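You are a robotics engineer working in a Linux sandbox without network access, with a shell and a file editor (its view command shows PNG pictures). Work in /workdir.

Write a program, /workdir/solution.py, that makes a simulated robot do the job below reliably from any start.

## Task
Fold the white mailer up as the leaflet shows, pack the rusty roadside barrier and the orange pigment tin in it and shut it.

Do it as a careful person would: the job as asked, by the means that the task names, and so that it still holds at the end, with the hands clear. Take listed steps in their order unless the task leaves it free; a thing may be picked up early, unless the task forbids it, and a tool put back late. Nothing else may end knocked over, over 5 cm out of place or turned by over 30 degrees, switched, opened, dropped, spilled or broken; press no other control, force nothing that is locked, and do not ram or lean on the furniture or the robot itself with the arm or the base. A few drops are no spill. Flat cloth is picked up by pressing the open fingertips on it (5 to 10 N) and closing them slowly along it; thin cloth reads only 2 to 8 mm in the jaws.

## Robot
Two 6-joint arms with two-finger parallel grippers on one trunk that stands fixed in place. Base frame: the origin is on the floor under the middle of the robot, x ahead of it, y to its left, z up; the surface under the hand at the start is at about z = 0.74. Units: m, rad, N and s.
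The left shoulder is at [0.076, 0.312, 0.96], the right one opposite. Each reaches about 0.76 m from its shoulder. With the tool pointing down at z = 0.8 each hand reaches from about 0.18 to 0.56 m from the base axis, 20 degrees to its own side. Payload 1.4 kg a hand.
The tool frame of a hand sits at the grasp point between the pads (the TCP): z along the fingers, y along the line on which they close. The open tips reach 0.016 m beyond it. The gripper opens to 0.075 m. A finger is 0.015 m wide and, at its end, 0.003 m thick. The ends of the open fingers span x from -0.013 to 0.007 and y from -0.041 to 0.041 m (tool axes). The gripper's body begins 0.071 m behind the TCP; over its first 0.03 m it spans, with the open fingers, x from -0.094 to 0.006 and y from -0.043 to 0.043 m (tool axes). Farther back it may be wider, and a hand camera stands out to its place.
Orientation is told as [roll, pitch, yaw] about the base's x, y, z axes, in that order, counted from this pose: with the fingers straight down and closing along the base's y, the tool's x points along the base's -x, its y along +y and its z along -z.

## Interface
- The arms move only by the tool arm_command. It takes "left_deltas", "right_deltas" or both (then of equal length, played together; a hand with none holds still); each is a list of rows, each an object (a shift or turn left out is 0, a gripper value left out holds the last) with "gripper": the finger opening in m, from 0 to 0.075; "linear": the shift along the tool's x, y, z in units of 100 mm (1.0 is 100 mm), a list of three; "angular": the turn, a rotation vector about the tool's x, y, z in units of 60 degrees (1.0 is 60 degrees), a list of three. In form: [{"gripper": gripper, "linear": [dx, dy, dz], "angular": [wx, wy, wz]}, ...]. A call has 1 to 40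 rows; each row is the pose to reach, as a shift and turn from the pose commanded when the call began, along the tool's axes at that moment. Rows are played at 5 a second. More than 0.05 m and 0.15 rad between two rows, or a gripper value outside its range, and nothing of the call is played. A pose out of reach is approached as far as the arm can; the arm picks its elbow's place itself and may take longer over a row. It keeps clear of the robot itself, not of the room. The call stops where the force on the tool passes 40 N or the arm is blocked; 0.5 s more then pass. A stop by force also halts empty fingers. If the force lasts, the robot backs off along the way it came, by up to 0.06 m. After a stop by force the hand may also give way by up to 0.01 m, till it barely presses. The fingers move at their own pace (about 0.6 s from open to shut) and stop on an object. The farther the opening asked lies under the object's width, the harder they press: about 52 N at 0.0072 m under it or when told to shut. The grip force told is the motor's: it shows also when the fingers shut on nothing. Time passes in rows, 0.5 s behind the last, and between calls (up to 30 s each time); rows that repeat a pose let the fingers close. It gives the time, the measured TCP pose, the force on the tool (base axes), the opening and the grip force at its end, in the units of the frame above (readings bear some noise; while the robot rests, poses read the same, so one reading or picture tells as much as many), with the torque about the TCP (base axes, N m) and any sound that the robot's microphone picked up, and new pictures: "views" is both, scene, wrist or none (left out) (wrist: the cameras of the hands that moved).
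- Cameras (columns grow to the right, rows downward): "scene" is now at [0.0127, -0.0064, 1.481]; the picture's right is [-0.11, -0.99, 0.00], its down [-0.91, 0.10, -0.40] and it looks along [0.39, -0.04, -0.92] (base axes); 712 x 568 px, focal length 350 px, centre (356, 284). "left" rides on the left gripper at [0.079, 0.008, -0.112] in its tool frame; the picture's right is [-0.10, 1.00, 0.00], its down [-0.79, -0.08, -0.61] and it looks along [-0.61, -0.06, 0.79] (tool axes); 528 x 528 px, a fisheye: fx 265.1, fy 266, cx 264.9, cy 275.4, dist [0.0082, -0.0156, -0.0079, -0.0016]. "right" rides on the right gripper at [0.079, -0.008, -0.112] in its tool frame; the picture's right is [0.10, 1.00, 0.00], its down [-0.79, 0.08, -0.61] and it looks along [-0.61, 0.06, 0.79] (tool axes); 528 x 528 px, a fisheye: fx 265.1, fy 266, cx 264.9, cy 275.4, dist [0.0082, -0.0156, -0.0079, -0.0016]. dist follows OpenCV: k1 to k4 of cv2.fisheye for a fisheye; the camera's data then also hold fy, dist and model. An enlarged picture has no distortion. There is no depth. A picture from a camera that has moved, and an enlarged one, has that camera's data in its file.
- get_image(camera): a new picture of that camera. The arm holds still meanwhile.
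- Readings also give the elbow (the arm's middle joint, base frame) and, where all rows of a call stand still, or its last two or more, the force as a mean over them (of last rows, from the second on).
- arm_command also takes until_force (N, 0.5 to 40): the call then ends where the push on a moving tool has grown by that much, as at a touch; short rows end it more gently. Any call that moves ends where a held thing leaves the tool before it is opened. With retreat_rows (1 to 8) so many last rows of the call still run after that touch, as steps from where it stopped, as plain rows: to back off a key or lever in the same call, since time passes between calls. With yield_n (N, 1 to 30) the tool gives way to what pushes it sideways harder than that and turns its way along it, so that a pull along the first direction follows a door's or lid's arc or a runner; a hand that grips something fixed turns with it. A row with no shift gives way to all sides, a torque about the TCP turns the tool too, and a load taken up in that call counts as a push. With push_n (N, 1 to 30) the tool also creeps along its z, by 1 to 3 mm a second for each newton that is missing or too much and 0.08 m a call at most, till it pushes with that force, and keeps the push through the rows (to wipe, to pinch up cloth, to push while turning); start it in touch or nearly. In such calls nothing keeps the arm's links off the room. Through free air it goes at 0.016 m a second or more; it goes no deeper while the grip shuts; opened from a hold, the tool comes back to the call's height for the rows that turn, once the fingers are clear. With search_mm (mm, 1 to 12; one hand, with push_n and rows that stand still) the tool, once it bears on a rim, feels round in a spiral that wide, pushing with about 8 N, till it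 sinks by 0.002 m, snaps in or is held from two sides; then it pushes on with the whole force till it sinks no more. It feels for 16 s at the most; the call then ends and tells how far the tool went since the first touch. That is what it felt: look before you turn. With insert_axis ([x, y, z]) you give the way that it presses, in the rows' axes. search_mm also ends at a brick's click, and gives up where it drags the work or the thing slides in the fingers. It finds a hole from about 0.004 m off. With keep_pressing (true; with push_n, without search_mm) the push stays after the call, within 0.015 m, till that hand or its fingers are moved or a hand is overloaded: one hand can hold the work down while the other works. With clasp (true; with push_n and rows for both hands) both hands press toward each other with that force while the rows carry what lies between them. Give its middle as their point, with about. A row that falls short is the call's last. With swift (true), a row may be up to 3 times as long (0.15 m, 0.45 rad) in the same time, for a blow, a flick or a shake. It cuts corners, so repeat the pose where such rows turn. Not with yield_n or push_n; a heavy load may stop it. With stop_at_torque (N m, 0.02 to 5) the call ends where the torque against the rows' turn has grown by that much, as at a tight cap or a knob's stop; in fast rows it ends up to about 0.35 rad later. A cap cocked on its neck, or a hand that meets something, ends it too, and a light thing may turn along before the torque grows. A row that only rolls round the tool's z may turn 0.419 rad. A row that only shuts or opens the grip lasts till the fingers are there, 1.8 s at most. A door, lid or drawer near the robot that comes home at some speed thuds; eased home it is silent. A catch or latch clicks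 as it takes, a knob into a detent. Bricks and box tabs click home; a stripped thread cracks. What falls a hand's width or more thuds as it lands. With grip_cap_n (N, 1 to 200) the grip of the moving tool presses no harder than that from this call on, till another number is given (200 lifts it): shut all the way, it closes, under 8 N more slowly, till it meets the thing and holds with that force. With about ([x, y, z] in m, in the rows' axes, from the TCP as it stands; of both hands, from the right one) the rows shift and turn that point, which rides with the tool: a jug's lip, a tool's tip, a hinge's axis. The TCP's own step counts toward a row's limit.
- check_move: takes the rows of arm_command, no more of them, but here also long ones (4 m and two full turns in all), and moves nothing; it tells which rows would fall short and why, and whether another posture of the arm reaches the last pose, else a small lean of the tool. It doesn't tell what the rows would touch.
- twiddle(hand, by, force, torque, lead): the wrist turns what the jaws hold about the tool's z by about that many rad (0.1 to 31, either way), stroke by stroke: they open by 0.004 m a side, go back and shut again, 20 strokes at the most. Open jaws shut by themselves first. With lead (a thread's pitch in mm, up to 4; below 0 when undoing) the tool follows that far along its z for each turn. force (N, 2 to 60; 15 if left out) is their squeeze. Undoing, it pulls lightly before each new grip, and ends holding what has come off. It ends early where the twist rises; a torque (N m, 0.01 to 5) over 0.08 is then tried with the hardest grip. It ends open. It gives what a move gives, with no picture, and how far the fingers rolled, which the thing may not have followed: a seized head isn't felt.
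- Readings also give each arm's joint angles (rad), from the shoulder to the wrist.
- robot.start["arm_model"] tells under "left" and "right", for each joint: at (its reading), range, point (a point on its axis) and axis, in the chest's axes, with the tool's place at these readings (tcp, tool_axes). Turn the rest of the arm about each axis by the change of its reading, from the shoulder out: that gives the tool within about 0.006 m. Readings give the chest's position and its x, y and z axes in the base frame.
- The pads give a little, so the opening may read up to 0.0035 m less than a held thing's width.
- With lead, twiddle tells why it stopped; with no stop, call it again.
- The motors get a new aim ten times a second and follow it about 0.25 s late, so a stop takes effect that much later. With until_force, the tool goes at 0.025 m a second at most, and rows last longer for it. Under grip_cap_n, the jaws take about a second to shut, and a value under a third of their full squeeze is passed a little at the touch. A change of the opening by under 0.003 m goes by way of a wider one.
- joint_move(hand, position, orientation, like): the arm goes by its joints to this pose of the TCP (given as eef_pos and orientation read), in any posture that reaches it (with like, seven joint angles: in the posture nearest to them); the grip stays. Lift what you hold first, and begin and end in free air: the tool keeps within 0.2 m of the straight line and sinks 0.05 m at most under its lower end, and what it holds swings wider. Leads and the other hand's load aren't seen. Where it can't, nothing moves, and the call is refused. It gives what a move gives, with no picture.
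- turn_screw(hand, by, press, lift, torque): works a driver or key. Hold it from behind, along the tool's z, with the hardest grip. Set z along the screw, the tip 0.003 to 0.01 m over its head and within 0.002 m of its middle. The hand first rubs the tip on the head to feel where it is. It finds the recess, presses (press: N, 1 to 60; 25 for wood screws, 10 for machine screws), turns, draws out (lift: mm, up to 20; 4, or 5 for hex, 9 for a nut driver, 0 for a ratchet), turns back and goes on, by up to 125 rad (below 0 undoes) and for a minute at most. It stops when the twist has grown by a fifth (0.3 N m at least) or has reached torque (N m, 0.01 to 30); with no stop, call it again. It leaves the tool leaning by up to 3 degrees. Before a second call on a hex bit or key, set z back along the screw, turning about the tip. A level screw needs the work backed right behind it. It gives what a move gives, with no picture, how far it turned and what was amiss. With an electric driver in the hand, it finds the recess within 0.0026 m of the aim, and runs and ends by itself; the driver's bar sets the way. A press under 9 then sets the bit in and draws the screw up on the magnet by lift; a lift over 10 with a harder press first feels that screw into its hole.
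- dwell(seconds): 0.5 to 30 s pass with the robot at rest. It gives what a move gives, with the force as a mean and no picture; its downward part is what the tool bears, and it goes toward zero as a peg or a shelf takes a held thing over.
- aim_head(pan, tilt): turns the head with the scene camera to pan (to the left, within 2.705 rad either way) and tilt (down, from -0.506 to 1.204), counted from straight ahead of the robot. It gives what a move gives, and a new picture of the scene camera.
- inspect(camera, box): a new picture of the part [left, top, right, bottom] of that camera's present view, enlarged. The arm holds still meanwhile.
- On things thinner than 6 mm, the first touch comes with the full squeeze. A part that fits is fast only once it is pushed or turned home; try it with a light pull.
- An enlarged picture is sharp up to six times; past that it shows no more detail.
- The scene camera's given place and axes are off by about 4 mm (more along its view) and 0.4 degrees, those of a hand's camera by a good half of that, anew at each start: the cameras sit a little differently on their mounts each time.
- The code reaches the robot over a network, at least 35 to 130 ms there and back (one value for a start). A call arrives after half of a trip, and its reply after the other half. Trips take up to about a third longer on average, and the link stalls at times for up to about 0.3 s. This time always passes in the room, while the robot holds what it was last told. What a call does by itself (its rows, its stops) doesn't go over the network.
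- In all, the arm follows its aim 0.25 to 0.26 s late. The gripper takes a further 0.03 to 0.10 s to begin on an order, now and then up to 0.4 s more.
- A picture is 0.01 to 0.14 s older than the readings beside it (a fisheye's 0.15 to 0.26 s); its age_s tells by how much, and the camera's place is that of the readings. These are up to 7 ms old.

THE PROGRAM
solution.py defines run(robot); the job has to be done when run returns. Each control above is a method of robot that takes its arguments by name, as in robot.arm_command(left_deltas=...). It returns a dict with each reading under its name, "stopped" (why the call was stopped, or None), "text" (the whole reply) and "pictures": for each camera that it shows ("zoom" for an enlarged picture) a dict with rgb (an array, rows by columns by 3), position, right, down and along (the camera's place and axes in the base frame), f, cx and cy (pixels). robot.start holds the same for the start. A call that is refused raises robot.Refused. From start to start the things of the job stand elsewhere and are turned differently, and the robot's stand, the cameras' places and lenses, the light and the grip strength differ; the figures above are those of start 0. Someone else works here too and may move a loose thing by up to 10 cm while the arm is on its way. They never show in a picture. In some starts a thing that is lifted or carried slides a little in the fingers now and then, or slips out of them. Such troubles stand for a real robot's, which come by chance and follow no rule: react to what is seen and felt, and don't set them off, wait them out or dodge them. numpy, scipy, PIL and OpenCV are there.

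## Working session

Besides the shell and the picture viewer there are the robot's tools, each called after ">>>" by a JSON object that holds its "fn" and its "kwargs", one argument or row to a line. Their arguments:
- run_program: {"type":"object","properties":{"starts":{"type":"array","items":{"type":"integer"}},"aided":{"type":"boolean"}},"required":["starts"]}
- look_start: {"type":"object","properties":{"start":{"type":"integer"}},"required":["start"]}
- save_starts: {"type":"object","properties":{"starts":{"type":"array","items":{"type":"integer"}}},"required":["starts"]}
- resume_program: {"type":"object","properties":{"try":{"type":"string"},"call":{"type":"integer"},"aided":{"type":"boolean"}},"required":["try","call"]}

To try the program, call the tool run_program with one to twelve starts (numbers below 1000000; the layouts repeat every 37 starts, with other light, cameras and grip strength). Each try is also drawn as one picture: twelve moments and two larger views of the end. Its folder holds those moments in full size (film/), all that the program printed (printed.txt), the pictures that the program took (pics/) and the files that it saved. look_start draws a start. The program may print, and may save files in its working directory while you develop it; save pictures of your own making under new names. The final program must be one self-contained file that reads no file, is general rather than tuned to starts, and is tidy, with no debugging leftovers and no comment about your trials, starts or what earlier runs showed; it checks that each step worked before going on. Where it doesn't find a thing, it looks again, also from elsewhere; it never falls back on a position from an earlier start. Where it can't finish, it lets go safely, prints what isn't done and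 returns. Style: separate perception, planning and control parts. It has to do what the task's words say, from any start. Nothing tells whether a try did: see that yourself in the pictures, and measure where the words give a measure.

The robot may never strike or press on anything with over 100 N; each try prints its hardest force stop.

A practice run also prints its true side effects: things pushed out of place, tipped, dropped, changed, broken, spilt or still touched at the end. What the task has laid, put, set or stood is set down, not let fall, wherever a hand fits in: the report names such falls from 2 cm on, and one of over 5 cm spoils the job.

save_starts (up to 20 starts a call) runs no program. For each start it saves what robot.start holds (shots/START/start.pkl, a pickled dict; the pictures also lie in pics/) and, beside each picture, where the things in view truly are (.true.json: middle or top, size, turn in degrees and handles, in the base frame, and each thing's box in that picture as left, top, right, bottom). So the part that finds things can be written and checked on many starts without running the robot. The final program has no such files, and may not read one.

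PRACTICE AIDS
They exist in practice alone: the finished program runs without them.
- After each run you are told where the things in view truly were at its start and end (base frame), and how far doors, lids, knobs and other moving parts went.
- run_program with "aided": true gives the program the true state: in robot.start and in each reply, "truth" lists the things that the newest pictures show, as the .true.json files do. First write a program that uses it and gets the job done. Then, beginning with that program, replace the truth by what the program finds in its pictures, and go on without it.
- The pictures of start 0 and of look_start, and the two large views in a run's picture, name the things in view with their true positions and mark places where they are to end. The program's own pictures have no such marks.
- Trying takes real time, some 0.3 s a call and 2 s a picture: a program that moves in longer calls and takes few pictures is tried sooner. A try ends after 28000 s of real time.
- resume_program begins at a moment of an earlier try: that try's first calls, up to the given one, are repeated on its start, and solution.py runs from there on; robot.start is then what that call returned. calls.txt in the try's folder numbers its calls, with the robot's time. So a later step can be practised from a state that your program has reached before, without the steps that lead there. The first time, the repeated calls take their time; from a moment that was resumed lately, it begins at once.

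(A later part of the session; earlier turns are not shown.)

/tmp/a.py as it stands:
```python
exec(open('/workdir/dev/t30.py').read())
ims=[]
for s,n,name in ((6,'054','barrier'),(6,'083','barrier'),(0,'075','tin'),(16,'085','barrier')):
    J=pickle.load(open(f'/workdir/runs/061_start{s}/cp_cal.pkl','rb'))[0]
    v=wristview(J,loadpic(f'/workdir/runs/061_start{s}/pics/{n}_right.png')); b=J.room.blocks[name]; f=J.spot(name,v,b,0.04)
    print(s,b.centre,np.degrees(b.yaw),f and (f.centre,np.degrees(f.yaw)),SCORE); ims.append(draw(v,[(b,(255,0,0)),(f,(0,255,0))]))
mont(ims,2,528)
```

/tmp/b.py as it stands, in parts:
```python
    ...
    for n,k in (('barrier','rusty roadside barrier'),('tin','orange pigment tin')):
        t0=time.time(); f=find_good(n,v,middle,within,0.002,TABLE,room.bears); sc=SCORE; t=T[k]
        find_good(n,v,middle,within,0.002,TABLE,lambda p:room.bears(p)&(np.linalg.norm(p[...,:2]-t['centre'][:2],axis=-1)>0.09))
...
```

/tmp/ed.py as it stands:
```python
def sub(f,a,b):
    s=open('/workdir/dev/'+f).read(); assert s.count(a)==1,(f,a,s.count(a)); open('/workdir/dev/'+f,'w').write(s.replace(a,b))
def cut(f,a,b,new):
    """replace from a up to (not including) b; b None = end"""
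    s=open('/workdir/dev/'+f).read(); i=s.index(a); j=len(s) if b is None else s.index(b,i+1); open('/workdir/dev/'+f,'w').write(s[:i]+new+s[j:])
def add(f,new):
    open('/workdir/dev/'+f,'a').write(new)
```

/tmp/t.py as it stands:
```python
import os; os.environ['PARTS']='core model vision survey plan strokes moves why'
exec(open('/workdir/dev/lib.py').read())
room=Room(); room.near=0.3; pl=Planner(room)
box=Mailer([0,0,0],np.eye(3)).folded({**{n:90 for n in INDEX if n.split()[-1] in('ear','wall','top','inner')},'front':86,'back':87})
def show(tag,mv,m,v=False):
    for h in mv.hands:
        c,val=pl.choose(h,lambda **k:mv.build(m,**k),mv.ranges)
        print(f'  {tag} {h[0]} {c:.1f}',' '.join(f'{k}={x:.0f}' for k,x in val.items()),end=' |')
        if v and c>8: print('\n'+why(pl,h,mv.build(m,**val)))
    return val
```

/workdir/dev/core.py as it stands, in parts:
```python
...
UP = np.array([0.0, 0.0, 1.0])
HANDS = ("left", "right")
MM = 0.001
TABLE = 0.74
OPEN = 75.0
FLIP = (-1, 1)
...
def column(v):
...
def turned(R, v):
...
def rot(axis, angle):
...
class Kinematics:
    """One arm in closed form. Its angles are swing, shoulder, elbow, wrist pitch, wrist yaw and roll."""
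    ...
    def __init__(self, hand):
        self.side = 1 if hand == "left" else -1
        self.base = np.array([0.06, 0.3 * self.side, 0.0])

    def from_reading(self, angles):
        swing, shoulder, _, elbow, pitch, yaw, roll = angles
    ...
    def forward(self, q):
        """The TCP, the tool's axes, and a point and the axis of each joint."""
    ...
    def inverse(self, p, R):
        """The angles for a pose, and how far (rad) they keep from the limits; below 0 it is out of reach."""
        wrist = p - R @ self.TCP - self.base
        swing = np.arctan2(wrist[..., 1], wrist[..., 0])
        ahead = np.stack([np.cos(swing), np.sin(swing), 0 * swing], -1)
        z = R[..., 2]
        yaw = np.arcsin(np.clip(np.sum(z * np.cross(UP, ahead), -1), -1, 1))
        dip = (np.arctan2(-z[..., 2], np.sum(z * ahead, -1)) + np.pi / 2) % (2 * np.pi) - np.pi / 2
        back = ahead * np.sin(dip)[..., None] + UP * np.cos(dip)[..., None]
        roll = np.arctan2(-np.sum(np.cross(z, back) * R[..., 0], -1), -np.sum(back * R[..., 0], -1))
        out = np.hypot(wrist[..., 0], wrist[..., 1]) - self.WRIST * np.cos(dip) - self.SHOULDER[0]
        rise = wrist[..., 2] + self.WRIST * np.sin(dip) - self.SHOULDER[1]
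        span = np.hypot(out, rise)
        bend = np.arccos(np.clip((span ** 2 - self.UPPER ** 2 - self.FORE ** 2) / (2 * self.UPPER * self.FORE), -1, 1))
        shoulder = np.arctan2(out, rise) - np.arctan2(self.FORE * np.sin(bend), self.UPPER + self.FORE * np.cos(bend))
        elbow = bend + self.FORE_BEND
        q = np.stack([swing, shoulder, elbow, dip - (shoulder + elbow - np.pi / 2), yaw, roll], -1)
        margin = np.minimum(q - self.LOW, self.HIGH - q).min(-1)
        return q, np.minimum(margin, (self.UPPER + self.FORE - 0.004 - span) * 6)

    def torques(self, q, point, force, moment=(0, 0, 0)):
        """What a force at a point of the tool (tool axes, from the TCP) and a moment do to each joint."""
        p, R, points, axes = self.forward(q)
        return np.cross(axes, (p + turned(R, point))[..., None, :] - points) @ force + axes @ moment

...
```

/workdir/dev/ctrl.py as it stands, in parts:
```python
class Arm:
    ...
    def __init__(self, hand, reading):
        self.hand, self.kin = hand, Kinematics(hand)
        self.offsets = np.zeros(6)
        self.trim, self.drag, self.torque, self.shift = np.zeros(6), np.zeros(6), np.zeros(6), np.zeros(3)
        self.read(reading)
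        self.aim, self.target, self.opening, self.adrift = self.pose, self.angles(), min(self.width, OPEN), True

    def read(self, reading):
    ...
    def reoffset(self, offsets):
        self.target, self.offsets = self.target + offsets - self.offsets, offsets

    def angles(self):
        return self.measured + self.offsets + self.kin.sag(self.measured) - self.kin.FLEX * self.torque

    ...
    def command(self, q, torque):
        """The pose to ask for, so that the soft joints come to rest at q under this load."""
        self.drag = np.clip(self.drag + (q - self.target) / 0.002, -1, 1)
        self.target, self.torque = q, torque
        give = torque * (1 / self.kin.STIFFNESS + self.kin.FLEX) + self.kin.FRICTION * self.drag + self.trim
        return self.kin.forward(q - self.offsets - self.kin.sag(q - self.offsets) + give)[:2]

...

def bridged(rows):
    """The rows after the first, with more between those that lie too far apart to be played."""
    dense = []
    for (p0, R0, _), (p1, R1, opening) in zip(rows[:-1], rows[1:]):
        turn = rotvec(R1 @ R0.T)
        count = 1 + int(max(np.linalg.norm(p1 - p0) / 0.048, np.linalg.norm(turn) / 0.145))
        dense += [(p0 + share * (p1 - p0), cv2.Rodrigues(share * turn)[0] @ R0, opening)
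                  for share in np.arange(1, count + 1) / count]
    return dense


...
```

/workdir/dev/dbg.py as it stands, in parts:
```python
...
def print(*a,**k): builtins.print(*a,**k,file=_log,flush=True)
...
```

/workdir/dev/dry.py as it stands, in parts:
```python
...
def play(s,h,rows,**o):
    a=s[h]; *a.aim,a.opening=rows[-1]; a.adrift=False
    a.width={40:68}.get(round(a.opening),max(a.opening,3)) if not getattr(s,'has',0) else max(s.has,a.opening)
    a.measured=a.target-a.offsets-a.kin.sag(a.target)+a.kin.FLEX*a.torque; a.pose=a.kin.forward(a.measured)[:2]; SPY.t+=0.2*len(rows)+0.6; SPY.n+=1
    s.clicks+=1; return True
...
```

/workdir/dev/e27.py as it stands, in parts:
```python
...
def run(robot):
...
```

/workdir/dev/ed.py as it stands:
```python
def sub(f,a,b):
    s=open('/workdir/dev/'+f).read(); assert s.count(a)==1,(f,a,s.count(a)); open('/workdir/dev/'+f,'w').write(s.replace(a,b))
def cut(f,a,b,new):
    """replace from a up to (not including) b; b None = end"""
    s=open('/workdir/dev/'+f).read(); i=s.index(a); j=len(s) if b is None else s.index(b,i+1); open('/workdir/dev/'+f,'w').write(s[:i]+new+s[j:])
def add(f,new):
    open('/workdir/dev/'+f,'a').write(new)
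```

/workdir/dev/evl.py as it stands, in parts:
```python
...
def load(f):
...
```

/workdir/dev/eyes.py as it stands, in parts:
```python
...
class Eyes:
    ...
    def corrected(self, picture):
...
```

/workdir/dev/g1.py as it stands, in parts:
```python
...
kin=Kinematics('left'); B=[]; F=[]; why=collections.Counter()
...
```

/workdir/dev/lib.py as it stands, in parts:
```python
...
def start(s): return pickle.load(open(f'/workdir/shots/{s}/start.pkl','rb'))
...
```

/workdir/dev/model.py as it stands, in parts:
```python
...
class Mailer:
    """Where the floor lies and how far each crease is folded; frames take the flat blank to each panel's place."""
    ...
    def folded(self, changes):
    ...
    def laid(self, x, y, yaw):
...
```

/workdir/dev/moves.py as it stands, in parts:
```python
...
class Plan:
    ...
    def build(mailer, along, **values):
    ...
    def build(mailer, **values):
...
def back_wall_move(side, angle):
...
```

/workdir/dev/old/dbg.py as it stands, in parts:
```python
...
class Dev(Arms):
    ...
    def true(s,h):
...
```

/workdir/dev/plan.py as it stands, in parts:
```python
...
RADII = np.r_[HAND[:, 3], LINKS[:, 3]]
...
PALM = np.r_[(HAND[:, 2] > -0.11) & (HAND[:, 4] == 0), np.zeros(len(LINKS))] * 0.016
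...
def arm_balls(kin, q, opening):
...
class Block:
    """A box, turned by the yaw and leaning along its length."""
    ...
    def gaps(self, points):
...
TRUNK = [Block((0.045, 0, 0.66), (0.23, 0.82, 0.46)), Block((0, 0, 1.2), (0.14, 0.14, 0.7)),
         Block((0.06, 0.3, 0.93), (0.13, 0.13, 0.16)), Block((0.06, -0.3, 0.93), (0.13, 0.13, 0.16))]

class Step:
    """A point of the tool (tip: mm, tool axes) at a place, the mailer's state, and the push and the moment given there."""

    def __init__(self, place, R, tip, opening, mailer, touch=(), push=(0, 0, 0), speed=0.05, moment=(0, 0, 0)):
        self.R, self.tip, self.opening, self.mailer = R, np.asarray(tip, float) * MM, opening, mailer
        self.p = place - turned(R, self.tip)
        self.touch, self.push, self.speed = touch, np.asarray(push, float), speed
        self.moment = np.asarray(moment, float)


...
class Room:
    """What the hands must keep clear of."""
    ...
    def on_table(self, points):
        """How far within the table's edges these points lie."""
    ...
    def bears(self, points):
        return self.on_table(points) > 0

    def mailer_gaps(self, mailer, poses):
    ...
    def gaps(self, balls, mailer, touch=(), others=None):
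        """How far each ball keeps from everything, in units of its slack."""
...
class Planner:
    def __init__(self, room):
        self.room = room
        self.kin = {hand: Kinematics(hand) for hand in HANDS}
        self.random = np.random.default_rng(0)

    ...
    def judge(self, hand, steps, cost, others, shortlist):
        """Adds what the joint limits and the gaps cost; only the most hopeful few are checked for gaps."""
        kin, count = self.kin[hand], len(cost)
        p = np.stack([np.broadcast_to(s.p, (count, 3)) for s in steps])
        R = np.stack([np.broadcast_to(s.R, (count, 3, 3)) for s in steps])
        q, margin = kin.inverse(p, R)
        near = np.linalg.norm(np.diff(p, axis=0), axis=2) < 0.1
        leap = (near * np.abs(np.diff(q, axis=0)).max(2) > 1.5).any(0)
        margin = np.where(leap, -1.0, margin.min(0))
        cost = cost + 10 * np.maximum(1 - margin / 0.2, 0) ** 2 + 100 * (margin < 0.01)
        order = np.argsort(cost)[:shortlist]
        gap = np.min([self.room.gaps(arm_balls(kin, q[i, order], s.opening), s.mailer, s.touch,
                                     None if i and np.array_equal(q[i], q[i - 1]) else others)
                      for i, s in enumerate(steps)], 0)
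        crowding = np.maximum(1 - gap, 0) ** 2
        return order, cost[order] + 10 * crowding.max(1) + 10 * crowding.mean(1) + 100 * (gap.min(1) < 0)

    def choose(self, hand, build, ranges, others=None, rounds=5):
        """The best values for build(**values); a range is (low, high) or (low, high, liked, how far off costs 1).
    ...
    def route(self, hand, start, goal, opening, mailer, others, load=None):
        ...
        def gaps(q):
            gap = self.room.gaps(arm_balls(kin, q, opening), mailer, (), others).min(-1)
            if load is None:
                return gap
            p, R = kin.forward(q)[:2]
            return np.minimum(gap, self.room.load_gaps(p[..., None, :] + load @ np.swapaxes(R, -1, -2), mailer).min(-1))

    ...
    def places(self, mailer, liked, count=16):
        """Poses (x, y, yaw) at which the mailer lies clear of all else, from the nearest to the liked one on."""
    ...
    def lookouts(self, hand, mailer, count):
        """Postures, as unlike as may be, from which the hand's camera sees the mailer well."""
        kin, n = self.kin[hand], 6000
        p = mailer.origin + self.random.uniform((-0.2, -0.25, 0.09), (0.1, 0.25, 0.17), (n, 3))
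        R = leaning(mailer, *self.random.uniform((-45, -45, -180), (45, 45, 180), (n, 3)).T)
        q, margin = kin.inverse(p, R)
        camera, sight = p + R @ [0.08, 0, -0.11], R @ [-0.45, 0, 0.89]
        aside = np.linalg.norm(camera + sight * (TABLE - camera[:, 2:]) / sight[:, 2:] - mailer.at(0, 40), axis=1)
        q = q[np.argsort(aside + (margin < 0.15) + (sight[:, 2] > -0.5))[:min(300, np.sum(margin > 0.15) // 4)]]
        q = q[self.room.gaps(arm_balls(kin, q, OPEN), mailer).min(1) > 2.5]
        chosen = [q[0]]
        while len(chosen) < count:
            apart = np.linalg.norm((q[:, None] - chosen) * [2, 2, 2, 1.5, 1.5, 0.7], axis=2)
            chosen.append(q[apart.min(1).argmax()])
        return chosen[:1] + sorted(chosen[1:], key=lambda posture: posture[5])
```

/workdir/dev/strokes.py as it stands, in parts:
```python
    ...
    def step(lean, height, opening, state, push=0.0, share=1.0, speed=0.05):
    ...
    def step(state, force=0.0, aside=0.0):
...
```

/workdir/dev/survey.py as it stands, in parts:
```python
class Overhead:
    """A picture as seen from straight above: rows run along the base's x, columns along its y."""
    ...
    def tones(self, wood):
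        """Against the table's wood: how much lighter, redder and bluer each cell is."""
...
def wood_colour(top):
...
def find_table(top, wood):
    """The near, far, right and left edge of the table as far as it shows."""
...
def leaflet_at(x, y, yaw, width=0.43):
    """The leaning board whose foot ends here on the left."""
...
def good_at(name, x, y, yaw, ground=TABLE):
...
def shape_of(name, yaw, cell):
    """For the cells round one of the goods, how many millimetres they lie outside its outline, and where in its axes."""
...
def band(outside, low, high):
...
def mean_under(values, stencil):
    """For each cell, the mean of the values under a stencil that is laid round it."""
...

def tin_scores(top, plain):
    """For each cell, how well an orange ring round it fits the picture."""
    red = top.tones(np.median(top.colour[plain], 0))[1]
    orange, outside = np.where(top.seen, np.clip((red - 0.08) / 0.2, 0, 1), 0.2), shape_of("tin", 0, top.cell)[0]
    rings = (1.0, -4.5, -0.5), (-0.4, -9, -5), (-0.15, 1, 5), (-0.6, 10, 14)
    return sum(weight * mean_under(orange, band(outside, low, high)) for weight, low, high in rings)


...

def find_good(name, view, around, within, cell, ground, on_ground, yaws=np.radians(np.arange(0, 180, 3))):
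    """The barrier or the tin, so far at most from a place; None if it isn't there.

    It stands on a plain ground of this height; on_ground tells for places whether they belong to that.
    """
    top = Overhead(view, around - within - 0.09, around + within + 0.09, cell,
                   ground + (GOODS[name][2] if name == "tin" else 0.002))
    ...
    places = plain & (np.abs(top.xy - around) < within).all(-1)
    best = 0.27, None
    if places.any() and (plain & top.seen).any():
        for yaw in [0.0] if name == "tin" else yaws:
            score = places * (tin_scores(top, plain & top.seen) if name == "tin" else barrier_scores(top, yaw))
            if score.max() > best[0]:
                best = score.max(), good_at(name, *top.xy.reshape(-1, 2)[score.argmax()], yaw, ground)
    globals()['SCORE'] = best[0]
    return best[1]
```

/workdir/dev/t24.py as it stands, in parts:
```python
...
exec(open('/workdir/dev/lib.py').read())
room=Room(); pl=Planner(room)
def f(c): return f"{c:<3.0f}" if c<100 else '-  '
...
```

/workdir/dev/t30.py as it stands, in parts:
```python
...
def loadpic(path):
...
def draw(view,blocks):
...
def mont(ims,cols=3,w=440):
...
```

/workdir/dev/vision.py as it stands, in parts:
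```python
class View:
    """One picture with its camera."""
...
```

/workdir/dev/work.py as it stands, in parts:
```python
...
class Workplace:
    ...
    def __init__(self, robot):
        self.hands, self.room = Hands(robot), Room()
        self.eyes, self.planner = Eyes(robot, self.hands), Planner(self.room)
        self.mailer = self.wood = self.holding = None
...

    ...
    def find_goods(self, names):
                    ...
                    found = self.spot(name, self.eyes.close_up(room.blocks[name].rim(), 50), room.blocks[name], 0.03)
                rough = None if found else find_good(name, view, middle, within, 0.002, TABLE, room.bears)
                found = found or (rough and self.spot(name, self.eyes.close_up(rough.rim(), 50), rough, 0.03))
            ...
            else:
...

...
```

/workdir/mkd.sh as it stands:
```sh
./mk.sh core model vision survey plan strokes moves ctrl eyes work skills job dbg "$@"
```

```bash
cd /workdir; cat > /tmp/p.py <<'E'
from ed import *
cut('survey.py','def tin_scores(','def find_good(','''def tin_scores(top, red):
    """For each cell, how well an orange ring round it fits the picture."""
    orange, outside = np.where(top.seen, np.clip((red - 0.08) / 0.2, 0, 1), 0.2), shape_of("tin", 0, top.cell)[0]
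    rings = (1.0, -4.5, -0.5), (-0.4, -9, -5), (-0.15, 1, 5), (-0.6, 10, 14)
    return sum(weight * mean_under(orange, band(outside, low, high)) for weight, low, high in rings)


def barrier_scores(top, light, yaw):
    """For each cell, how well a dark bar round it, with a lighter ground on all sides, fits the picture."""
    outside, (along, across) = shape_of("barrier", yaw, top.cell)
    slope = np.stack(np.gradient(light, top.cell / MM), -1) @ rot(UP, yaw)[:2, :2]
    rise = np.tanh(np.maximum(np.abs(slope) - 0.012, 0) / 0.07) * np.sign(slope)
    edge = band(outside, -0.6, 0.6)
    ends = [mean_under(np.maximum(s * rise[..., 0], 0), edge * (s * along > 0.068)) for s in FLIP]
    sides = [mean_under(np.maximum(s * rise[..., 1], 0), edge * (s * across > 0.015)) for s in FLIP]
    dark = mean_under(np.clip(-light / 0.3, 0, 1), band(outside, -30, -3))
    return (0.5 * np.minimum(*sides) + 0.1 * sum(sides) + 0.15 * sum(ends)) * np.clip(2.5 * dark - 1, 0, 1)


''')
cut('survey.py','    best = 0.27, None',None,'''    best = 0.27, None
    if places.any() and (plain & top.seen).any():
        light, red, _ = top.tones(np.median(top.colour[plain & top.seen], 0))
        for yaw in [0.0] if name == "tin" else yaws:
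            score = places * (tin_scores(top, red) if name == "tin" else barrier_scores(top, light, yaw))
            if score.max() > best[0]:
                best = score.max(), good_at(name, *top.xy.reshape(-1, 2)[score.argmax()], yaw, ground)
    globals()['SCORE'] = best[0]
    return best[1]
''')
sub('survey.py','np.arange(0, 180, 3)','np.arange(0, 180, 4)')
E
PYTHONPATH=dev python3 /tmp/p.py; ./mkd.sh e27;  python3 /tmp/a.py; sed -i 's/within,0.002/within,0.003 if n=="barrier" else 0.002/g' /tmp/b.py; time python3 /tmp/b.py | cut -d't' -f1
```

```text
6 [ 0.275 -0.097  0.752] 89.0 (array([ 0.276, -0.098,  0.752]), np.float64(89.0)) 0.62890434
6 [ 0.275 -0.097  0.752] 89.0 (array([ 0.276, -0.098,  0.752]), np.float64(89.0)) 0.6405544
0 [ 0.594 -0.169  0.749] 0.0 None 0.27
16 [ 0.251 -0.016  0.752] 107.0 (array([ 0.249, -0.013,  0.752]), np.float64(108.0)) 0.54396707
0 barrier [ 7. -5.] 1 0.41/0.27 
1 barrier [-4.  1.] 0 0.57/0.46 
2 barrier [175. 185.] 10 0.56/0.56 
3 barrier [ 96. 424.] -75 0.59/0.59 
4 barrier [170. 241.] 0 0.69/0.69 
5 barrier [-17. 201.] -72 0.64/0.64 
6 barrier [169.  24.] -89 0.66/0.66 
7 barrier [164. 508.] 84 0.56/0.56 
8 barrier [ -5. 436.] -34 0.62/0.62 
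9 barrier [7. 6.] 1 0.42/0.27 
10 barrier [  9. 409.] -19 0.53/0.53 
11 barrier [79. 19.] -7 0.68/0.66 
12 barrier [184.  40.] 31 0.58/0.58 
13 barrier [170. 384.] 20 0.51/0.51 
14 barrier [311. 500.] -66 0.56/0.56 
15 barrier [-5. -2.] -2 0.54/0.28 
16 barrier [-77. 458.] -20 0.74/0.74 
17 barrier [ 26. 387.] 17 0.56/0.56 
18 barrier [-4.  3.] -1 0.61/0.57 
19 barrier [ 99. 475.] 1 0.69/0.69 
real	1m19.041s
user	1m11.976s
sys	0m0.410s
```

```bash
cd /workdir; cat > /tmp/p.py <<'E'
from ed import *
sub('survey.py','''        light, red, _ = top.tones(np.median(top.colour[plain & top.seen], 0))
''','''        wood = wood_colour(top) if ground == TABLE else None
        light, red, _ = top.tones(np.median(top.colour[plain & top.seen], 0) if wood is None else wood)
''')
E
PYTHONPATH=dev python3 /tmp/p.py; ./mkd.sh e27;  python3 /tmp/a.py; time python3 /tmp/b.py | sed 's/barrier//;s/tin//' | paste - - 
```

```text
6 [ 0.275 -0.097  0.752] 89.0 (array([ 0.276, -0.098,  0.752]), np.float64(89.0)) 0.62890434
6 [ 0.275 -0.097  0.752] 89.0 (array([ 0.276, -0.098,  0.752]), np.float64(89.0)) 0.6405544
0 [ 0.594 -0.169  0.749] 0.0 None 0.27
16 [ 0.251 -0.016  0.752] 107.0 (array([ 0.249, -0.013,  0.752]), np.float64(108.0)) 0.54396707
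0  [ 7. -5.] 1 0.41/0.27  [ 8. -5.]  0.48/0.27	1  [-4.  1.] 0 0.57/0.46  [-4.  1.]  0.53/0.29
2  [175. 185.] 10 0.56/0.56  [8. 1.]  0.53/0.27	3  [ 96. 424.] -75 0.59/0.59  [3. 1.]  0.38/0.27
4  [170. 241.] 0 0.69/0.69  [7. 5.]  0.51/0.27	5  [-17. 201.] -72 0.64/0.64  [3. 4.]  0.50/0.27
6  [169.  24.] -89 0.66/0.66  [-3. 13.]  0.34/0.27	7  [164. 508.] 84 0.56/0.56  [1. 6.]  0.53/0.31
8  [ -5. 436.] -34 0.62/0.62  [2. 1.]  0.57/0.27	9  [7. 6.] 1 0.42/0.27  [6. 5.]  0.42/0.27
10  [  9. 409.] -19 0.53/0.53  [ 0. -2.]  0.36/0.27	11  [79. 19.] -7 0.68/0.66  [ 9. -1.]  0.64/0.27
12  [184.  40.] 31 0.58/0.58  [3. 0.]  0.46/0.27	13  [170. 384.] 20 0.51/0.51  [-8.  6.]  0.50/0.27
14  [311. 500.] -66 0.56/0.56  [ 3. -6.]  0.68/0.27	15  [-5. -2.] -2 0.54/0.27  [-8. -4.]  0.54/0.27
16  [-77. 458.] -20 0.74/0.74  [-6.  3.]  0.59/0.27	17  [ 26. 387.] 17 0.56/0.56  [-1. -5.]  0.42/0.27
18  [-4.  3.] -1 0.61/0.57  [-1.  3.]  0.66/0.29	19  [ 99. 475.] 1 0.69/0.69  [-3.  4.]  0.51/0.27
real	0m51.863s
user	0m51.715s
sys	0m0.420s
```

```bash
cd /workdir; cat > /tmp/c.py <<'E'
exec(open('/workdir/dev/t30.py').read())
ims=[]
for s in (2,4,6,16):
    st=pickle.load(open(f'/workdir/shots/{s}/start.pkl','rb'))
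    v=View(st['pictures']['scene']); top=Overhead(v,(0.1,-0.6),(0.95,0.75),0.005); wood=wood_colour(top); room=Room()
    room.near,room.far,room.right,room.left=find_table(top,wood); room.far=room.near+0.59
    middle, within = np.array([room.near + 0.18, (room.right + room.left) / 2]), np.array([0.2, 0.46])
    f=find_good('barrier',v,middle,within,0.003,TABLE,room.bears); ims.append(draw(v,[(f,(0,255,0))])[60:360,100:600])
mont(ims,2,500)
E
python3 /tmp/c.py
```

```text
(no output)
```

View /workdir/pics/m.png

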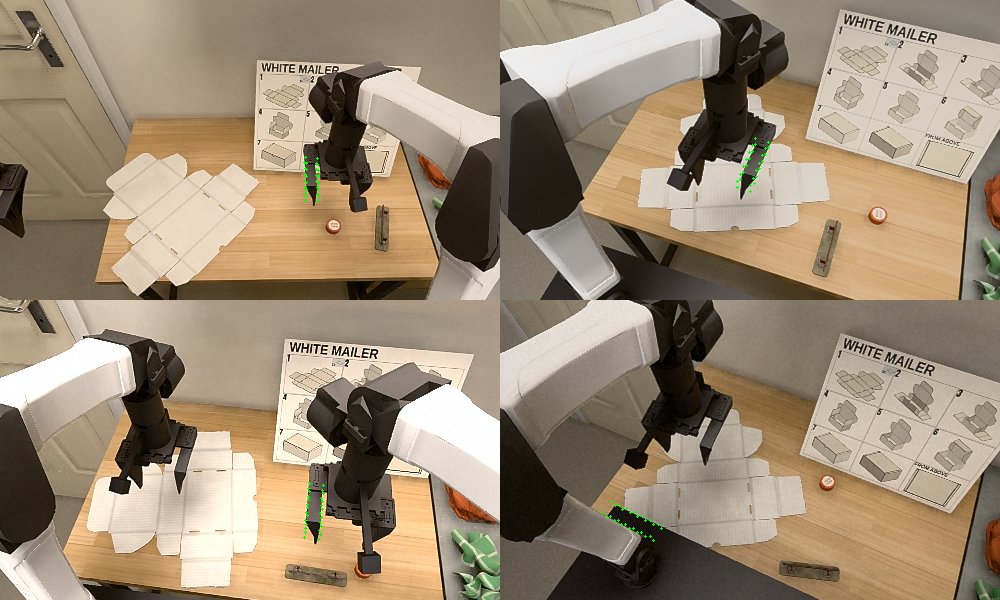

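```bash
cd /workdir; cat > /tmp/p.py <<'E'
from ed import *
sub('plan.py','''        return self.on_table(points) > 0
''','''        return self.on_table(points) > 0.012
''')
sub('work.py','find_good(name, view, middle, within, 0.002, TABLE, room.bears)','find_good(name, view, middle, within, 0.0025, TABLE, room.bears)')
sub('survey.py','''    dark = mean_under(np.clip(-light / 0.3, 0, 1), band(outside, -30, -3))''','''    dark = mean_under(np.clip(-light / 0.3, 0, 1) * np.where(top.seen, 1, 0.55), band(outside, -30, -3))''')
E
PYTHONPATH=dev python3 /tmp/p.py; ./mkd.sh e27;  python3 /tmp/a.py; cat > /tmp/b.py <<'E'
exec(open('/workdir/dev/t30.py').read())
for s in (0,1,2,6,7,12,16,17):
    T={x['name']:x for x in json.load(open(f'/workdir/shots/{s}/pics/000_scene.true.json'))['things']}
    J=pickle.load(open(f'/workdir/runs/061_start{s}/cp_sur.pkl','rb'))[0]; room=J.room; out=[]
    middle, within = np.array([room.near + 0.18, (room.right + room.left) / 2]), np.array([0.2, 0.46])
    for f in sorted(glob.glob(f'/workdir/runs/061_start{s}/pics/0[0-5]*_scene.png'))[1:4:2]:
      v=J.eyes.corrected(loadpic(f))
      for n,k in (('barrier','rusty roadside barrier'),('tin','orange pigment tin')):
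        f=find_good(n,v,middle,within,0.0025,TABLE,room.bears); sc=SCORE; t=T[k]
        find_good(n,v,middle,within,0.0025,TABLE,lambda p:room.bears(p)&(np.linalg.norm(p[...,:2]-t['centre'][:2],axis=-1)>0.09))
        out.append(f"{f and np.round((f.centre-t['centre'])[:2]*1000)} {f and round((np.degrees(f.yaw)-t['yaw']+90)%180-90) if n=='barrier' else ''} {sc:.2f}/{SCORE:.2f} |")
    print(s,*out)
E
python3 /tmp/b.py
```

```text
6 [ 0.275 -0.097  0.752] 89.0 (array([ 0.276, -0.098,  0.752]), np.float64(89.0)) 0.6218042
6 [ 0.275 -0.097  0.752] 89.0 (array([ 0.276, -0.098,  0.752]), np.float64(89.0)) 0.6269651
0 [ 0.594 -0.169  0.749] 0.0 None 0.27
16 [ 0.251 -0.016  0.752] 107.0 (array([ 0.249, -0.013,  0.752]), np.float64(108.0)) 0.44204774
0 [ 6. -4.] 1 0.59/0.27 | [ 8. -3.]  0.45/0.27 | [ 6. -4.] 1 0.58/0.27 | [ 8. -3.]  0.43/0.27 |
1 [-3.  2.] 0 0.68/0.27 | [-2.  1.]  0.48/0.27 | [-3.  2.] 0 0.64/0.27 | [-2.  1.]  0.52/0.27 |
2 [8. 1.] 2 0.46/0.27 | [7. 1.]  0.44/0.27 | [10.  1.] 2 0.45/0.27 | [9. 1.]  0.47/0.27 |
6 [3. 9.] -1 0.46/0.27 | [ 1. 11.]  0.41/0.27 | [3. 9.] -1 0.45/0.27 | [ 1. 11.]  0.41/0.27 |
7 [4. 5.] 0 0.61/0.27 | [4. 5.]  0.48/0.27 | [4. 5.] 0 0.61/0.27 | [4. 5.]  0.50/0.27 |
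12 [6. 3.] -1 0.46/0.27 | [5. 4.]  0.42/0.27 | [6. 3.] -1 0.44/0.27 | [5. 4.]  0.42/0.27 |
16 [-5.  7.] 0 0.60/0.27 | [-1.  5.]  0.54/0.27 | [-5.  7.] 0 0.60/0.27 | [-1.  5.]  0.53/0.27 |
17 [ 2. -4.] 1 0.40/0.27 | [ 1. -3.]  0.40/0.27 | [ 2. -4.] 1 0.40/0.27 | [ 1. -3.]  0.40/0.27 |
```

```bash
cd /workdir; sed -n '/>> ends/,$p' runs/061_start17/log.txt | cut -c1-210 | head -32; echo; sed -n '/>> ends/,$p' runs/061_start0/log.txt | cut -c1-210 | sed -n 10,30p; grep -h -A4 "back ear [LR]" runs/03[78]*/log.txt | grep -B2 -A1 "back=[4-9]" | cut -c1-200 | head -20
```

```text
>> ends
  plan(2) the left back ear L 3.3 along=1 out=32 pitch=-33 flip=-1
  [205] look 669/713 front=28 Lbe=34 Linner=45 Rbe=32 Rtop=-4 Rinner=48 @453,217,-70 | true:  461,207,-71
  [207] gripped L tip[-110, 97, 37] err[0, 3, 7] w=2.2 F[0, 0, 2] | front=28 Lbe=58 Linner=42 @463,206,-72 z2 tilt1
  [208] led L tip[-92, 99, 40] err[0, 5, 6] w=2.2 F[0, -4, 5] | Lbe=96 @465,209,-71
  [211] look 582/598 front=28 Lbe=76 Linner=45 Rbe=32 Rtop=-5 Rinner=48 @457,217,-70 | true: Ltop=0 465,208,-71
  plan(2) the right back ear L 13.1 along=-3 out=31 pitch=-49 flip=0
  [214] look 469/507 front=28 Lbe=75 Ltop=-4 Linner=45 Rbe=33 Rtop=-5 Rinner=48 @458,217,-70 | true: Rtop=0 Rinner=44 465,208,-71
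  [216] gripped L tip[116, 102, 37] err[5, 4, 8] w=2.2 F[4, 2, 1] | Lbe=76 Rbe=60 @467,206,-70
  [217] led L tip[98, 104, 41] err[5, 6, 8] w=2.2 F[-7, -5, 2] | Rbe=96 @475,206,-71
  [220] look 419/451 front=27 Lbe=74 Ltop=-4 Linner=44 Rbe=76 Rtop=-5 Rinner=48 @464,217,-71 | true: Rtop=0 Rinner=44 471,208,-72
  plan(9) the left inner L 0.0 along=-1 out=31 pitch=3 flip=-0
  [223] look 732/787 front=26 Lbe=75 Ltop=-4 Linner=45 Rbe=75 Rtop=-5 Rinner=49 @462,218,-71 | true: Ltop=0 Linner=42 471,208,-72
  [225] gripped L tip[-184, -1, 29] err[2, 0, 1] w=2.2 F[-2, 3, -1] | Linner=54 Rbe=76 @473,206,-71
  [226] led L tip[-233, -34, 26] err[4, 0, 1] w=2.2 F[2, -4, 1] | Linner=48 @373,226,-89
  [229] look 705/763 front=26 Lbe=75 Ltop=-4 Linner=48 Rbe=75 Rtop=-5 Rinner=49 @364,234,-88 | true: Ltop=1 Linner=44 373,226,-89
  plan(4) the left back ear L 4.3 along=-12 out=24 pitch=9 flip=-1
  [232] look 614/645 front=27 Lbe=75 Ltop=-4 Linner=48 Rbe=75 Rtop=-6 Rinner=49 @364,234,-88 | true: Ltop=1 Linner=44 373,226,-89
  [234] gripped L tip[-96, 106, 27] err[0, -1, 2] w=2.2 F[0, 1, 0] | Lbe=88 Linner=43 @373,227,-89
  [235] led L tip[-95, 86, 45] err[1, 0, -1] w=2.2 F[-1, -4, 0] | back=17 Lbe=86 @358,226,-89 z5 tilt2
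  [238] look 456/610 front=27 Lbe=75 Linner=53 Rbe=74 Rtop=-6 Rinner=48 @351,234,-88 | true: back=16 Linner=43 361,226,-89 z18 tilt16
  plan(4) the left back ear L 2.1 along=-11 out=29 pitch=9 flip=-0
  [241] look 441/610 front=27 Lbe=75 Ltop=4 Linner=55 Rbe=75 Rtop=-6 Rinner=48 @349,234,-88 | true: back=16 Linner=43 361,226,-89 z18 tilt16
  [243] gripped L tip[-97, 107, 31] err[-1, 1, 1] w=2.2 F[0, 4, 0] | Lbe=88 @361,228,-88 z18 tilt16
  [244] led L tip[-95, 81, 48] err[1, -2, -2] w=2.2 F[-1, -5, 0] | back=22 @344,226,-88 z2 tilt1
  [247] look 579/656 front=26 back=19 Lbe=76 Ltop=-4 Linner=48 Rbe=74 Rtop=-6 Rinner=48 @336,234,-87 | true: Ltop=1 Linner=43 344,226,-89
  plan(69) the left inner L 0.0 along=-0 out=31 pitch=1 flip=-1
  [250] look 715/805 front=27 back=19 Lbe=76 Ltop=-4 Linner=48 Rbe=74 Rtop=-6 Rinner=48 @335,233,-87 | true: Ltop=1 Linner=43 344,226,-89
  [252] gripped L tip[-182, -1, 28] err[4, 0, 0] w=2.2 F[-2, 2, -1] | back=18 Lbe=76 Linner=53 @345,221,-88
  [253] led L tip[-188, -20, 24] err[3, 2, -1] w=2.2 F[5, -4, 2] | Linner=47 @388,234,-69
  [256] look 682/767 front=26 back=18 Lbe=75 Ltop=-4 Linner=48 Rbe=74 Rtop=-6 Rinner=49 @379,242,-68 | true: Ltop=1 Linner=44 388,234,-69
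  plan(68) the left back ear L 122.4 along=3 out=29 pitch=33 flip=-0

  [243] led L tip[-95, 100, 41] err[-3, 3, 8] w=2.0 F[1, 3, 3] | Lbe=96 @349,192,-88
  [246] look 603/630 front=35 Lbe=76 Linner=46 Rbe=36 Rinner=33 @363,192,-88 | true:  349,192,-88
  plan(1) the right back ear L 1.9 along=16 out=32 pitch=-25 flip=1
  [249] look 425/476 front=36 Lbe=75 Linner=46 Rbe=36 Rinner=33 @363,192,-88 | true:  349,192,-88
  [251] gripped L tip[107, 81, 32] err[-3, 2, 3] w=2.0 F[3, 2, 0] | Lbe=76 Rbe=58 @352,199,-88
  [252] led L tip[93, 85, 37] err[1, 6, 4] w=2.0 F[-2, -4, 1] | Rbe=96 @357,190,-88
  [255] look 494/529 front=35 Lbe=75 Linner=46 Rbe=75 Rinner=34 @370,191,-88 | true:  356,192,-88
  plan(4) the left back ear L 8.5 along=-12 out=38 pitch=9 flip=-0
  [258] look 638/676 front=35 Lbe=75 Linner=46 Rbe=75 Rinner=34 @369,193,-88 | true:  356,192,-88
  [260] gripped L tip[-97, 106, 42] err[-1, 0, 2] w=2.0 F[-2, -4, 1] | Lbe=87 Rbe=76 @356,192,-88
  [261] led L tip[-96, 76, 56] err[0, -2, -2] w=2.0 F[0, -5, 1] | back=22 @342,191,-88 z2 tilt1
  [264] look 614/662 front=35 back=19 Lbe=76 Linner=46 Rbe=74 Rinner=34 @355,193,-88 | true:  342,191,-88
  plan(4) the left back ear L 18.5 along=2 out=33 pitch=35 flip=-1
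  [268] look 660/726 front=35 back=19 Lbe=75 Linner=46 Rbe=74 Rinner=34 @355,192,-88 | true:  342,191,-88
  [270] gripped L tip[-96, 80, 45] err[-1, 0, 2] w=2.0 F[-1, -2, 1] | back=18 @340,192,-88 z2 tilt1
   !! call 271 the arm can: row 18 (row 18: the arm would meet the robot's body; short by 0.01 m and 0.07 rad)
  [271] led L tip[-97, 32, 37] err[0, 0, 0] w=2.0 F[0, -8, 23] | back=71 @340,192,-88
  [274] look 596/652 front=35 back=19 Lbe=76 Linner=46 Rbe=74 Rtop=-4 Rinner=34 @345,191,-87 | true:  332,191,-87
  plan(4) the left back ear L 14.8 along=9 out=34 pitch=38 flip=-1
   !! call 276 the arm can: row 3 (row 3: joint 4 at its end (1 is at the shoulder); short by 0.025 m and 0.07 rad)
  !! ASTRAY File "solution.py", line 1765, in go
```

```bash
cd /workdir; cat > /tmp/p.py <<'E'
from ed import *
sub('core.py','''        self.base = np.array([0.06, 0.3 * self.side, 0.0])
''','''        self.base = np.array([0.06, 0.3 * self.side, 0.0])
        self.offsets = np.zeros(6)
''')
sub('core.py','''        margin = np.minimum(q - self.LOW, self.HIGH - q).min(-1)
        return q, np.minimum(margin, (self.UPPER + self.FORE - 0.004 - span) * 6)
''','''        margin = np.minimum(self.margin(q), self.margin(q - self.offsets))
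        return q, np.minimum(margin, (self.UPPER + self.FORE - 0.004 - span) * 6)

    def margin(self, q):
        return np.minimum(q - self.LOW, self.HIGH - q).min(-1)
''')
cut('core.py','        return np.cross(axes, (p + turned',None,'''        levers = np.cross(axes, (p + turned(R, point))[..., None, :] - points)
        return turned(levers, np.asarray(force, float)) + turned(axes, np.asarray(moment, float))

    def load(self, q, step):
        """The torques for a step's push, eased where the wrist would lag too far behind its aim."""
        torque = self.torques(q, step.tip, step.push, step.moment)
        lag = np.linalg.norm(np.sum(column(torque / self.STIFFNESS) * self.forward(q)[3], -2), axis=-1)
        return torque / column(np.maximum(1.0, lag / 0.375))

    def sag(self, q):
        return self.FLEX * self.torques(q, np.array([-0.044, 0.0, -0.096]), -8.8 * UP)

    def asked(self, q, torque=0.0):
        """The angles to ask for, so that the soft joints come to rest at q under this load."""
        return q - self.offsets - self.sag(q - self.offsets) + torque * (1 / self.STIFFNESS + self.FLEX)
''')
sub('ctrl.py','''        self.offsets = np.zeros(6)
''','')
sub('ctrl.py','''        self.target, self.offsets = self.target + offsets - self.offsets, offsets''','''        self.target, self.kin.offsets = self.target + offsets - self.kin.offsets, offsets''')
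sub('ctrl.py','self.measured + self.offsets +','self.measured + self.kin.offsets +')
cut('ctrl.py','''        """The pose to ask for, so''','def bridged','''        """The pose to ask for, so that the arm comes to rest at q under this load."""
        self.drag = np.clip(self.drag + (q - self.target) / 0.002, -1, 1)
        self.target, self.torque = q, torque
        return self.kin.forward(self.kin.asked(q, torque) + self.kin.FRICTION * self.drag + self.trim)[:2]

    def goal(self, step):
        q = self.kin.inverse(step.p - self.shift, step.R)[0]
        return q, self.kin.load(q, step), step.opening, step.speed


''')
sub('work.py','Planner(self.room)','Planner(self.room, {hand: self.hands[hand].kin for hand in HANDS})')
sub('plan.py','''    def __init__(self, room):
        self.room = room
        self.kin = {hand: Kinematics(hand) for hand in HANDS}
''','''    def __init__(self, room, kin):
        self.room, self.kin = room, kin
''')
sub('plan.py','''class Step:
''','''GUARDED = [Block((0.045, 0, 0.645), (0.23, 0.86, 0.46)), *TRUNK[1:]]
GUARD_RADII = RADII + 0.004 + PALM


def guard_gaps(kin, asked, opening):
    """How far a pose that is asked for keeps from those that the robot refuses for its own sake, in units of slack."""
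    balls = arm_balls(kin, asked, opening)[..., :-3, :]
    gap = np.min([block.gaps(balls) for block in GUARDED], 0) - GUARD_RADII[:-3]
    return np.minimum(gap.min(-1) / 0.025, kin.margin(asked) / 0.06)


class Step:
''')
sub('plan.py','''        crowding = np.maximum(1 - gap, 0) ** 2
''','''        guard = np.min([guard_gaps(kin, kin.asked(q[i], kin.load(q[i], s))[order], s.opening) for i, s in enumerate(steps)
                        if not i or not np.array_equal(q[i], q[i - 1])], 0)
        gap = np.c_[gap, guard]
        crowding = np.maximum(1 - gap, 0) ** 2
''')
sub('plan.py','''            gap = self.room.gaps(arm_balls(kin, q, opening), mailer, (), others).min(-1)
''','''            gap = self.room.gaps(arm_balls(kin, q, opening), mailer, (), others).min(-1)
            gap = np.minimum(gap, 1.5 * guard_gaps(kin, kin.asked(q), opening))
''')
sub('plan.py','''        q = q[self.room.gaps(arm_balls(kin, q, OPEN), mailer).min(1) > 2.5]''','''        q = q[(self.room.gaps(arm_balls(kin, q, OPEN), mailer).min(1) > 2.5) & (guard_gaps(kin, q, OPEN) > 2)]''')
sub('dry.py','a.target-a.offsets','a.target-a.kin.offsets')
sub('fake.py','a.target-a.offsets','a.target-a.kin.offsets')
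E
PYTHONPATH=dev python3 /tmp/p.py; ./mkd.sh e27; sed -i "s/pl=Planner(room)/pl=Planner(room,{h:Kinematics(h) for h in HANDS})/" /tmp/t.py; cat dev/g1.py | head -12; cat dev/why.py; cat dev/scan.py
```

```text
import os,re,pickle,collections; os.environ['PARTS']='core model vision survey plan'
exec(open('/workdir/dev/lib.py').read())
kin=Kinematics('left'); B=[]; F=[]; why=collections.Counter()
for s in (0,2,7):
    for W,op,t in pickle.load(open(f'runs/062_start{s}/guard.pkl','rb')):
        m=re.findall(r'\(row (\d+): ([^;]*);',t)
        rows=re.search(r'short: row ([\d, ]+)',t); bad=[int(x) for x in rows.group(1).split(',')] if rows else []
        why[m[0][1][:40] if m else 'ok']+=1
        if m and 'body' in m[0][1] and int(m[0][0])>7: k=int(m[0][0])-1; B.append((W[k-1],W[k],op)); F+=[(q,op) for q in W[6:k-1]]
        elif not m: F+=[(q,op) for q in W[6:]]
print(why,len(B),len(F)); pickle.dump((B,F),open('/tmp/guard.pkl','wb'))
def gap(q,op):
def why(pl,hand,stroke,others=None):
    """per step: tightest joint, tightest gap"""
    kin=pl.kin[hand]; out=[]
    for part,steps in stroke.items():
        row=[]
        for s in steps:
            q,mg=kin.inverse(s.p,s.R); d=np.minimum(q-kin.LOW,kin.HIGH-q); j=d.argmin()
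            b=arm_balls(kin,q,s.opening); g=pl.room.gaps(b,s.mailer,s.touch,others); i=g.argmin()
            t=''
            if mg<0.15: t+=f"J{j+1}={np.degrees(q[j]):.0f}" if d[j]<=mg+1e-9 else f"far{mg:.2f}"
            if g[i]<0.7:
                who='finger' if FINGERS[i] else 'link' if i>=len(HAND) else 'cam' if HAND[i,0]>0.01 else 'body'
                cg=card_gaps(s.mailer,b[i:i+1])[:,0]; cg[[INDEX[n] for n in s.touch if n in INDEX]]+=FINGERS[i]; cg[[INDEX[n[:-5]] for n in s.touch if n.endswith(' face')]]+=TIPS[i]
                c={PANELS[cg.argmin()].name:cg.min(),'table':b[i,2]-TABLE+(FINGERS[i] and 'table' in s.touch),'trunk':min(k.gaps(b[i]) for k in TRUNK),**{k:v.gaps(b[i]) for k,v in pl.room.blocks.items()}}
                k=min(c,key=c.get); k=k if (c[k]-RADII[i])/SLACK[i]<g[i]+0.05 else 'arm'
                t+=f" {who}/{k}:{g[i]:.1f}"
            row.append(t or '.')
        out.append(part+': '+', '.join(row))
    return '\n'.join(out)
import sys,os,time,json; os.chdir('/tmp/dry2')
src=open('/workdir/solution.py').read().replace("_log=open('log.txt','w')","_log=sys.stdout").replace("import builtins, pickle","import sys, builtins, pickle")
exec(src); exec(open('/workdir/dev/why.py').read()); register()
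L=lambda n:pickle.load(open(n+'.pkl','rb'))
E,F,Rr=L('ends'),L('front'),L('right')
for J in (E,F,Rr):
    J.planner.random=np.random.default_rng(1); J.room.blocks.pop('leaflet')
def at(J,p,**ch): J.mailer=J.mailer.laid(*p); return J
for p in eval(sys.argv[1]):
    t=time.time(); o=[]
    J=at(E,p); o.append('flat %.0f'%min(J.plan_hold(side_pin_move,flatten_move(h))[0] for h in HANDS))
    J=at(F,p); m=J.mailer.folded({'left front ear':0,'right front ear':0}); o.append('ears '+' '.join('%.0f'%J.plan(front_ear_move(s),mailer=m).cost for s in HANDS))
    o.append('rlift %.0f'%J.plan_hold(pin_move,side_move('right'))[0])
    m0=J.mailer; J.mailer=m0.folded({'right wall':38,'right inner':47})
    o.append('rroll %.0f'%J.plan_hold(prop_move,roll_move('right'),mailer=J.mailer.folded({'back':89}))[0]); J.mailer=m0
    J=at(Rr,p); J.mailer=J.mailer.folded({'front':85,'back':86})
    o.append('left %.0f'%J.plan_hold(clamp_move,side_move('left'),roll_move('left'))[0])
    o.append('leftF %.0f'%J.plan_hold(front_clamp_move,side_move('left'),roll_move('left'))[0])
    print(p,' | '.join(o),'%.0fs'%(time.time()-t))
```

```bash
cd /workdir; cat > /tmp/p.py <<'E'
from ed import *
sub('why.py',"            row.append(t or '.')","            gg=guard_gaps(kin,kin.asked(q,kin.load(q,s)),s.opening)\n            if gg<0.7: t+=f' guard:{gg:.1f}'\n            row.append(t or '.')")
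E
PYTHONPATH=dev python3 /tmp/p.py; cat > /tmp/a.py <<'E'
exec(open('/tmp/t.py').read())
B,F=pickle.load(open('/tmp/guard.pkl','rb')); kin=Kinematics('left')
def g(q,op):
    balls=arm_balls(kin,q,op)[:-3]; return (np.min([b.gaps(balls) for b in GUARDED],0)-GUARD_RADII[:-3]).min()*1000
print(np.percentile([g(b,op) for a,b,op in B],[5,25,50,75,90,97,100]))
flat=Mailer([0,0,0],np.eye(3)).folded({'front':32,'left inner':44,'right inner':44,'left back ear':76,'right back ear':76})
room.near=0.2
for yaw in (-90,-65,-40,-15,10):
  for x in (0.34,0.39,0.44):
    row=[]
    for y in (0.05,0.15,0.25,0.35):
        m=flat.laid(x,y,yaw)
        c=[(pl.choose(h,lambda **k:mv.build(m,**k),mv.ranges,rounds=3)[0],h[0]+s[0]) for s in HANDS for mv in [back_wall_move(s,102)] for h in (HANDS if y<0.2 else HANDS[:1])]
        row.append('%4.0f%s'%min(c))
    print(yaw,x,*row)
E
time python3 /tmp/a.py
```

```text
[-35.8048 -19.0909 -11.2398  -5.4323  -0.6162   6.3516  20.9256]
-90 0.34  496rr  481lr  705lr  721ll
-90 0.39  535rr  573lr  607lr  632ll
-90 0.44  574ll  647ll  608lr  619ll
-65 0.34  156ll  297ll  515lr  651lr
-65 0.39  294ll  406ll  509lr  548lr
-65 0.44  455ll  568ll  607lr  617lr
-40 0.34  138ll  133ll  168ll  481lr
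-40 0.39    9ll  119ll  169ll  503lr
-40 0.44  124ll  165ll  291ll  608lr
-15 0.34  136ll  256lr   15ll  125ll
-15 0.39  142ll  209ll   10ll  145ll
-15 0.44  157ll  177ll   12ll  167ll
10 0.34  243lr  131lr  153lr  187ll
10 0.39  126ll  138ll  183lr  133ll
10 0.44  154ll  119ll  214ll   11ll
real	3m19.230s
user	2m50.358s
sys	0m11.020s
```

```bash
cd /workdir; cat > /tmp/a.py <<'E'
exec(open('/tmp/t.py').read())
import cProfile,pstats
flat=Mailer([0,0,0],np.eye(3)).folded({'front':32,'left inner':44,'right inner':44,'left back ear':76,'right back ear':76}).laid(0.4,0.2,-70)
room.blocks={'a':leaflet_at(0.6,0.1,0),'b':good_at('tin',0.4,-0.3,0),'c':good_at('barrier',0.3,-0.3,0),'d':good_at('barrier',0.3,-0.5,0)}
mv=back_wall_move('left',90)
cProfile.run("for i in range(5): pl.choose('left',lambda **k:mv.build(flat,**k),mv.ranges)",'/tmp/prof')
pstats.Stats('/tmp/prof').sort_stats('cumtime').print_stats(16)
E
OMP_NUM_THREADS=1 python3 /tmp/a.py | tail -22 | cut -c1-130
```

```text
   Ordered by: cumulative time
   List reduced from 185 to 16 due to restriction <16>

   ncalls  tottime  percall  cumtime  percall filename:lineno(function)
        1    0.000    0.000   13.774   13.774 {built-in method builtins.exec}
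        1    0.001    0.001   13.774   13.774 <string>:1(<module>)
        5    0.010    0.002   13.773    2.755 <string>:194(choose)
       25    0.148    0.006   13.027    0.521 <string>:174(judge)
      425    0.365    0.001    8.343    0.020 <string>:134(gaps)
     5000    1.703    0.000    5.279    0.001 <string>:68(gaps)
      425    3.768    0.009    4.239    0.010 <string>:48(card_gaps)
    22240    3.444    0.000    3.444    0.000 {method 'reduce' of 'numpy.ufunc' objects}
      400    0.031    0.000    2.254    0.006 <string>:81(guard_gaps)
     5075    0.025    0.000    2.221    0.000 {method 'max' of 'numpy.ndarray' objects}
     2025    0.486    0.000    1.664    0.001 <string>:86(forward)
      825    0.317    0.000    1.256    0.002 <string>:27(arm_balls)
      800    0.041    0.000    0.921    0.001 <string>:130(torques)
```

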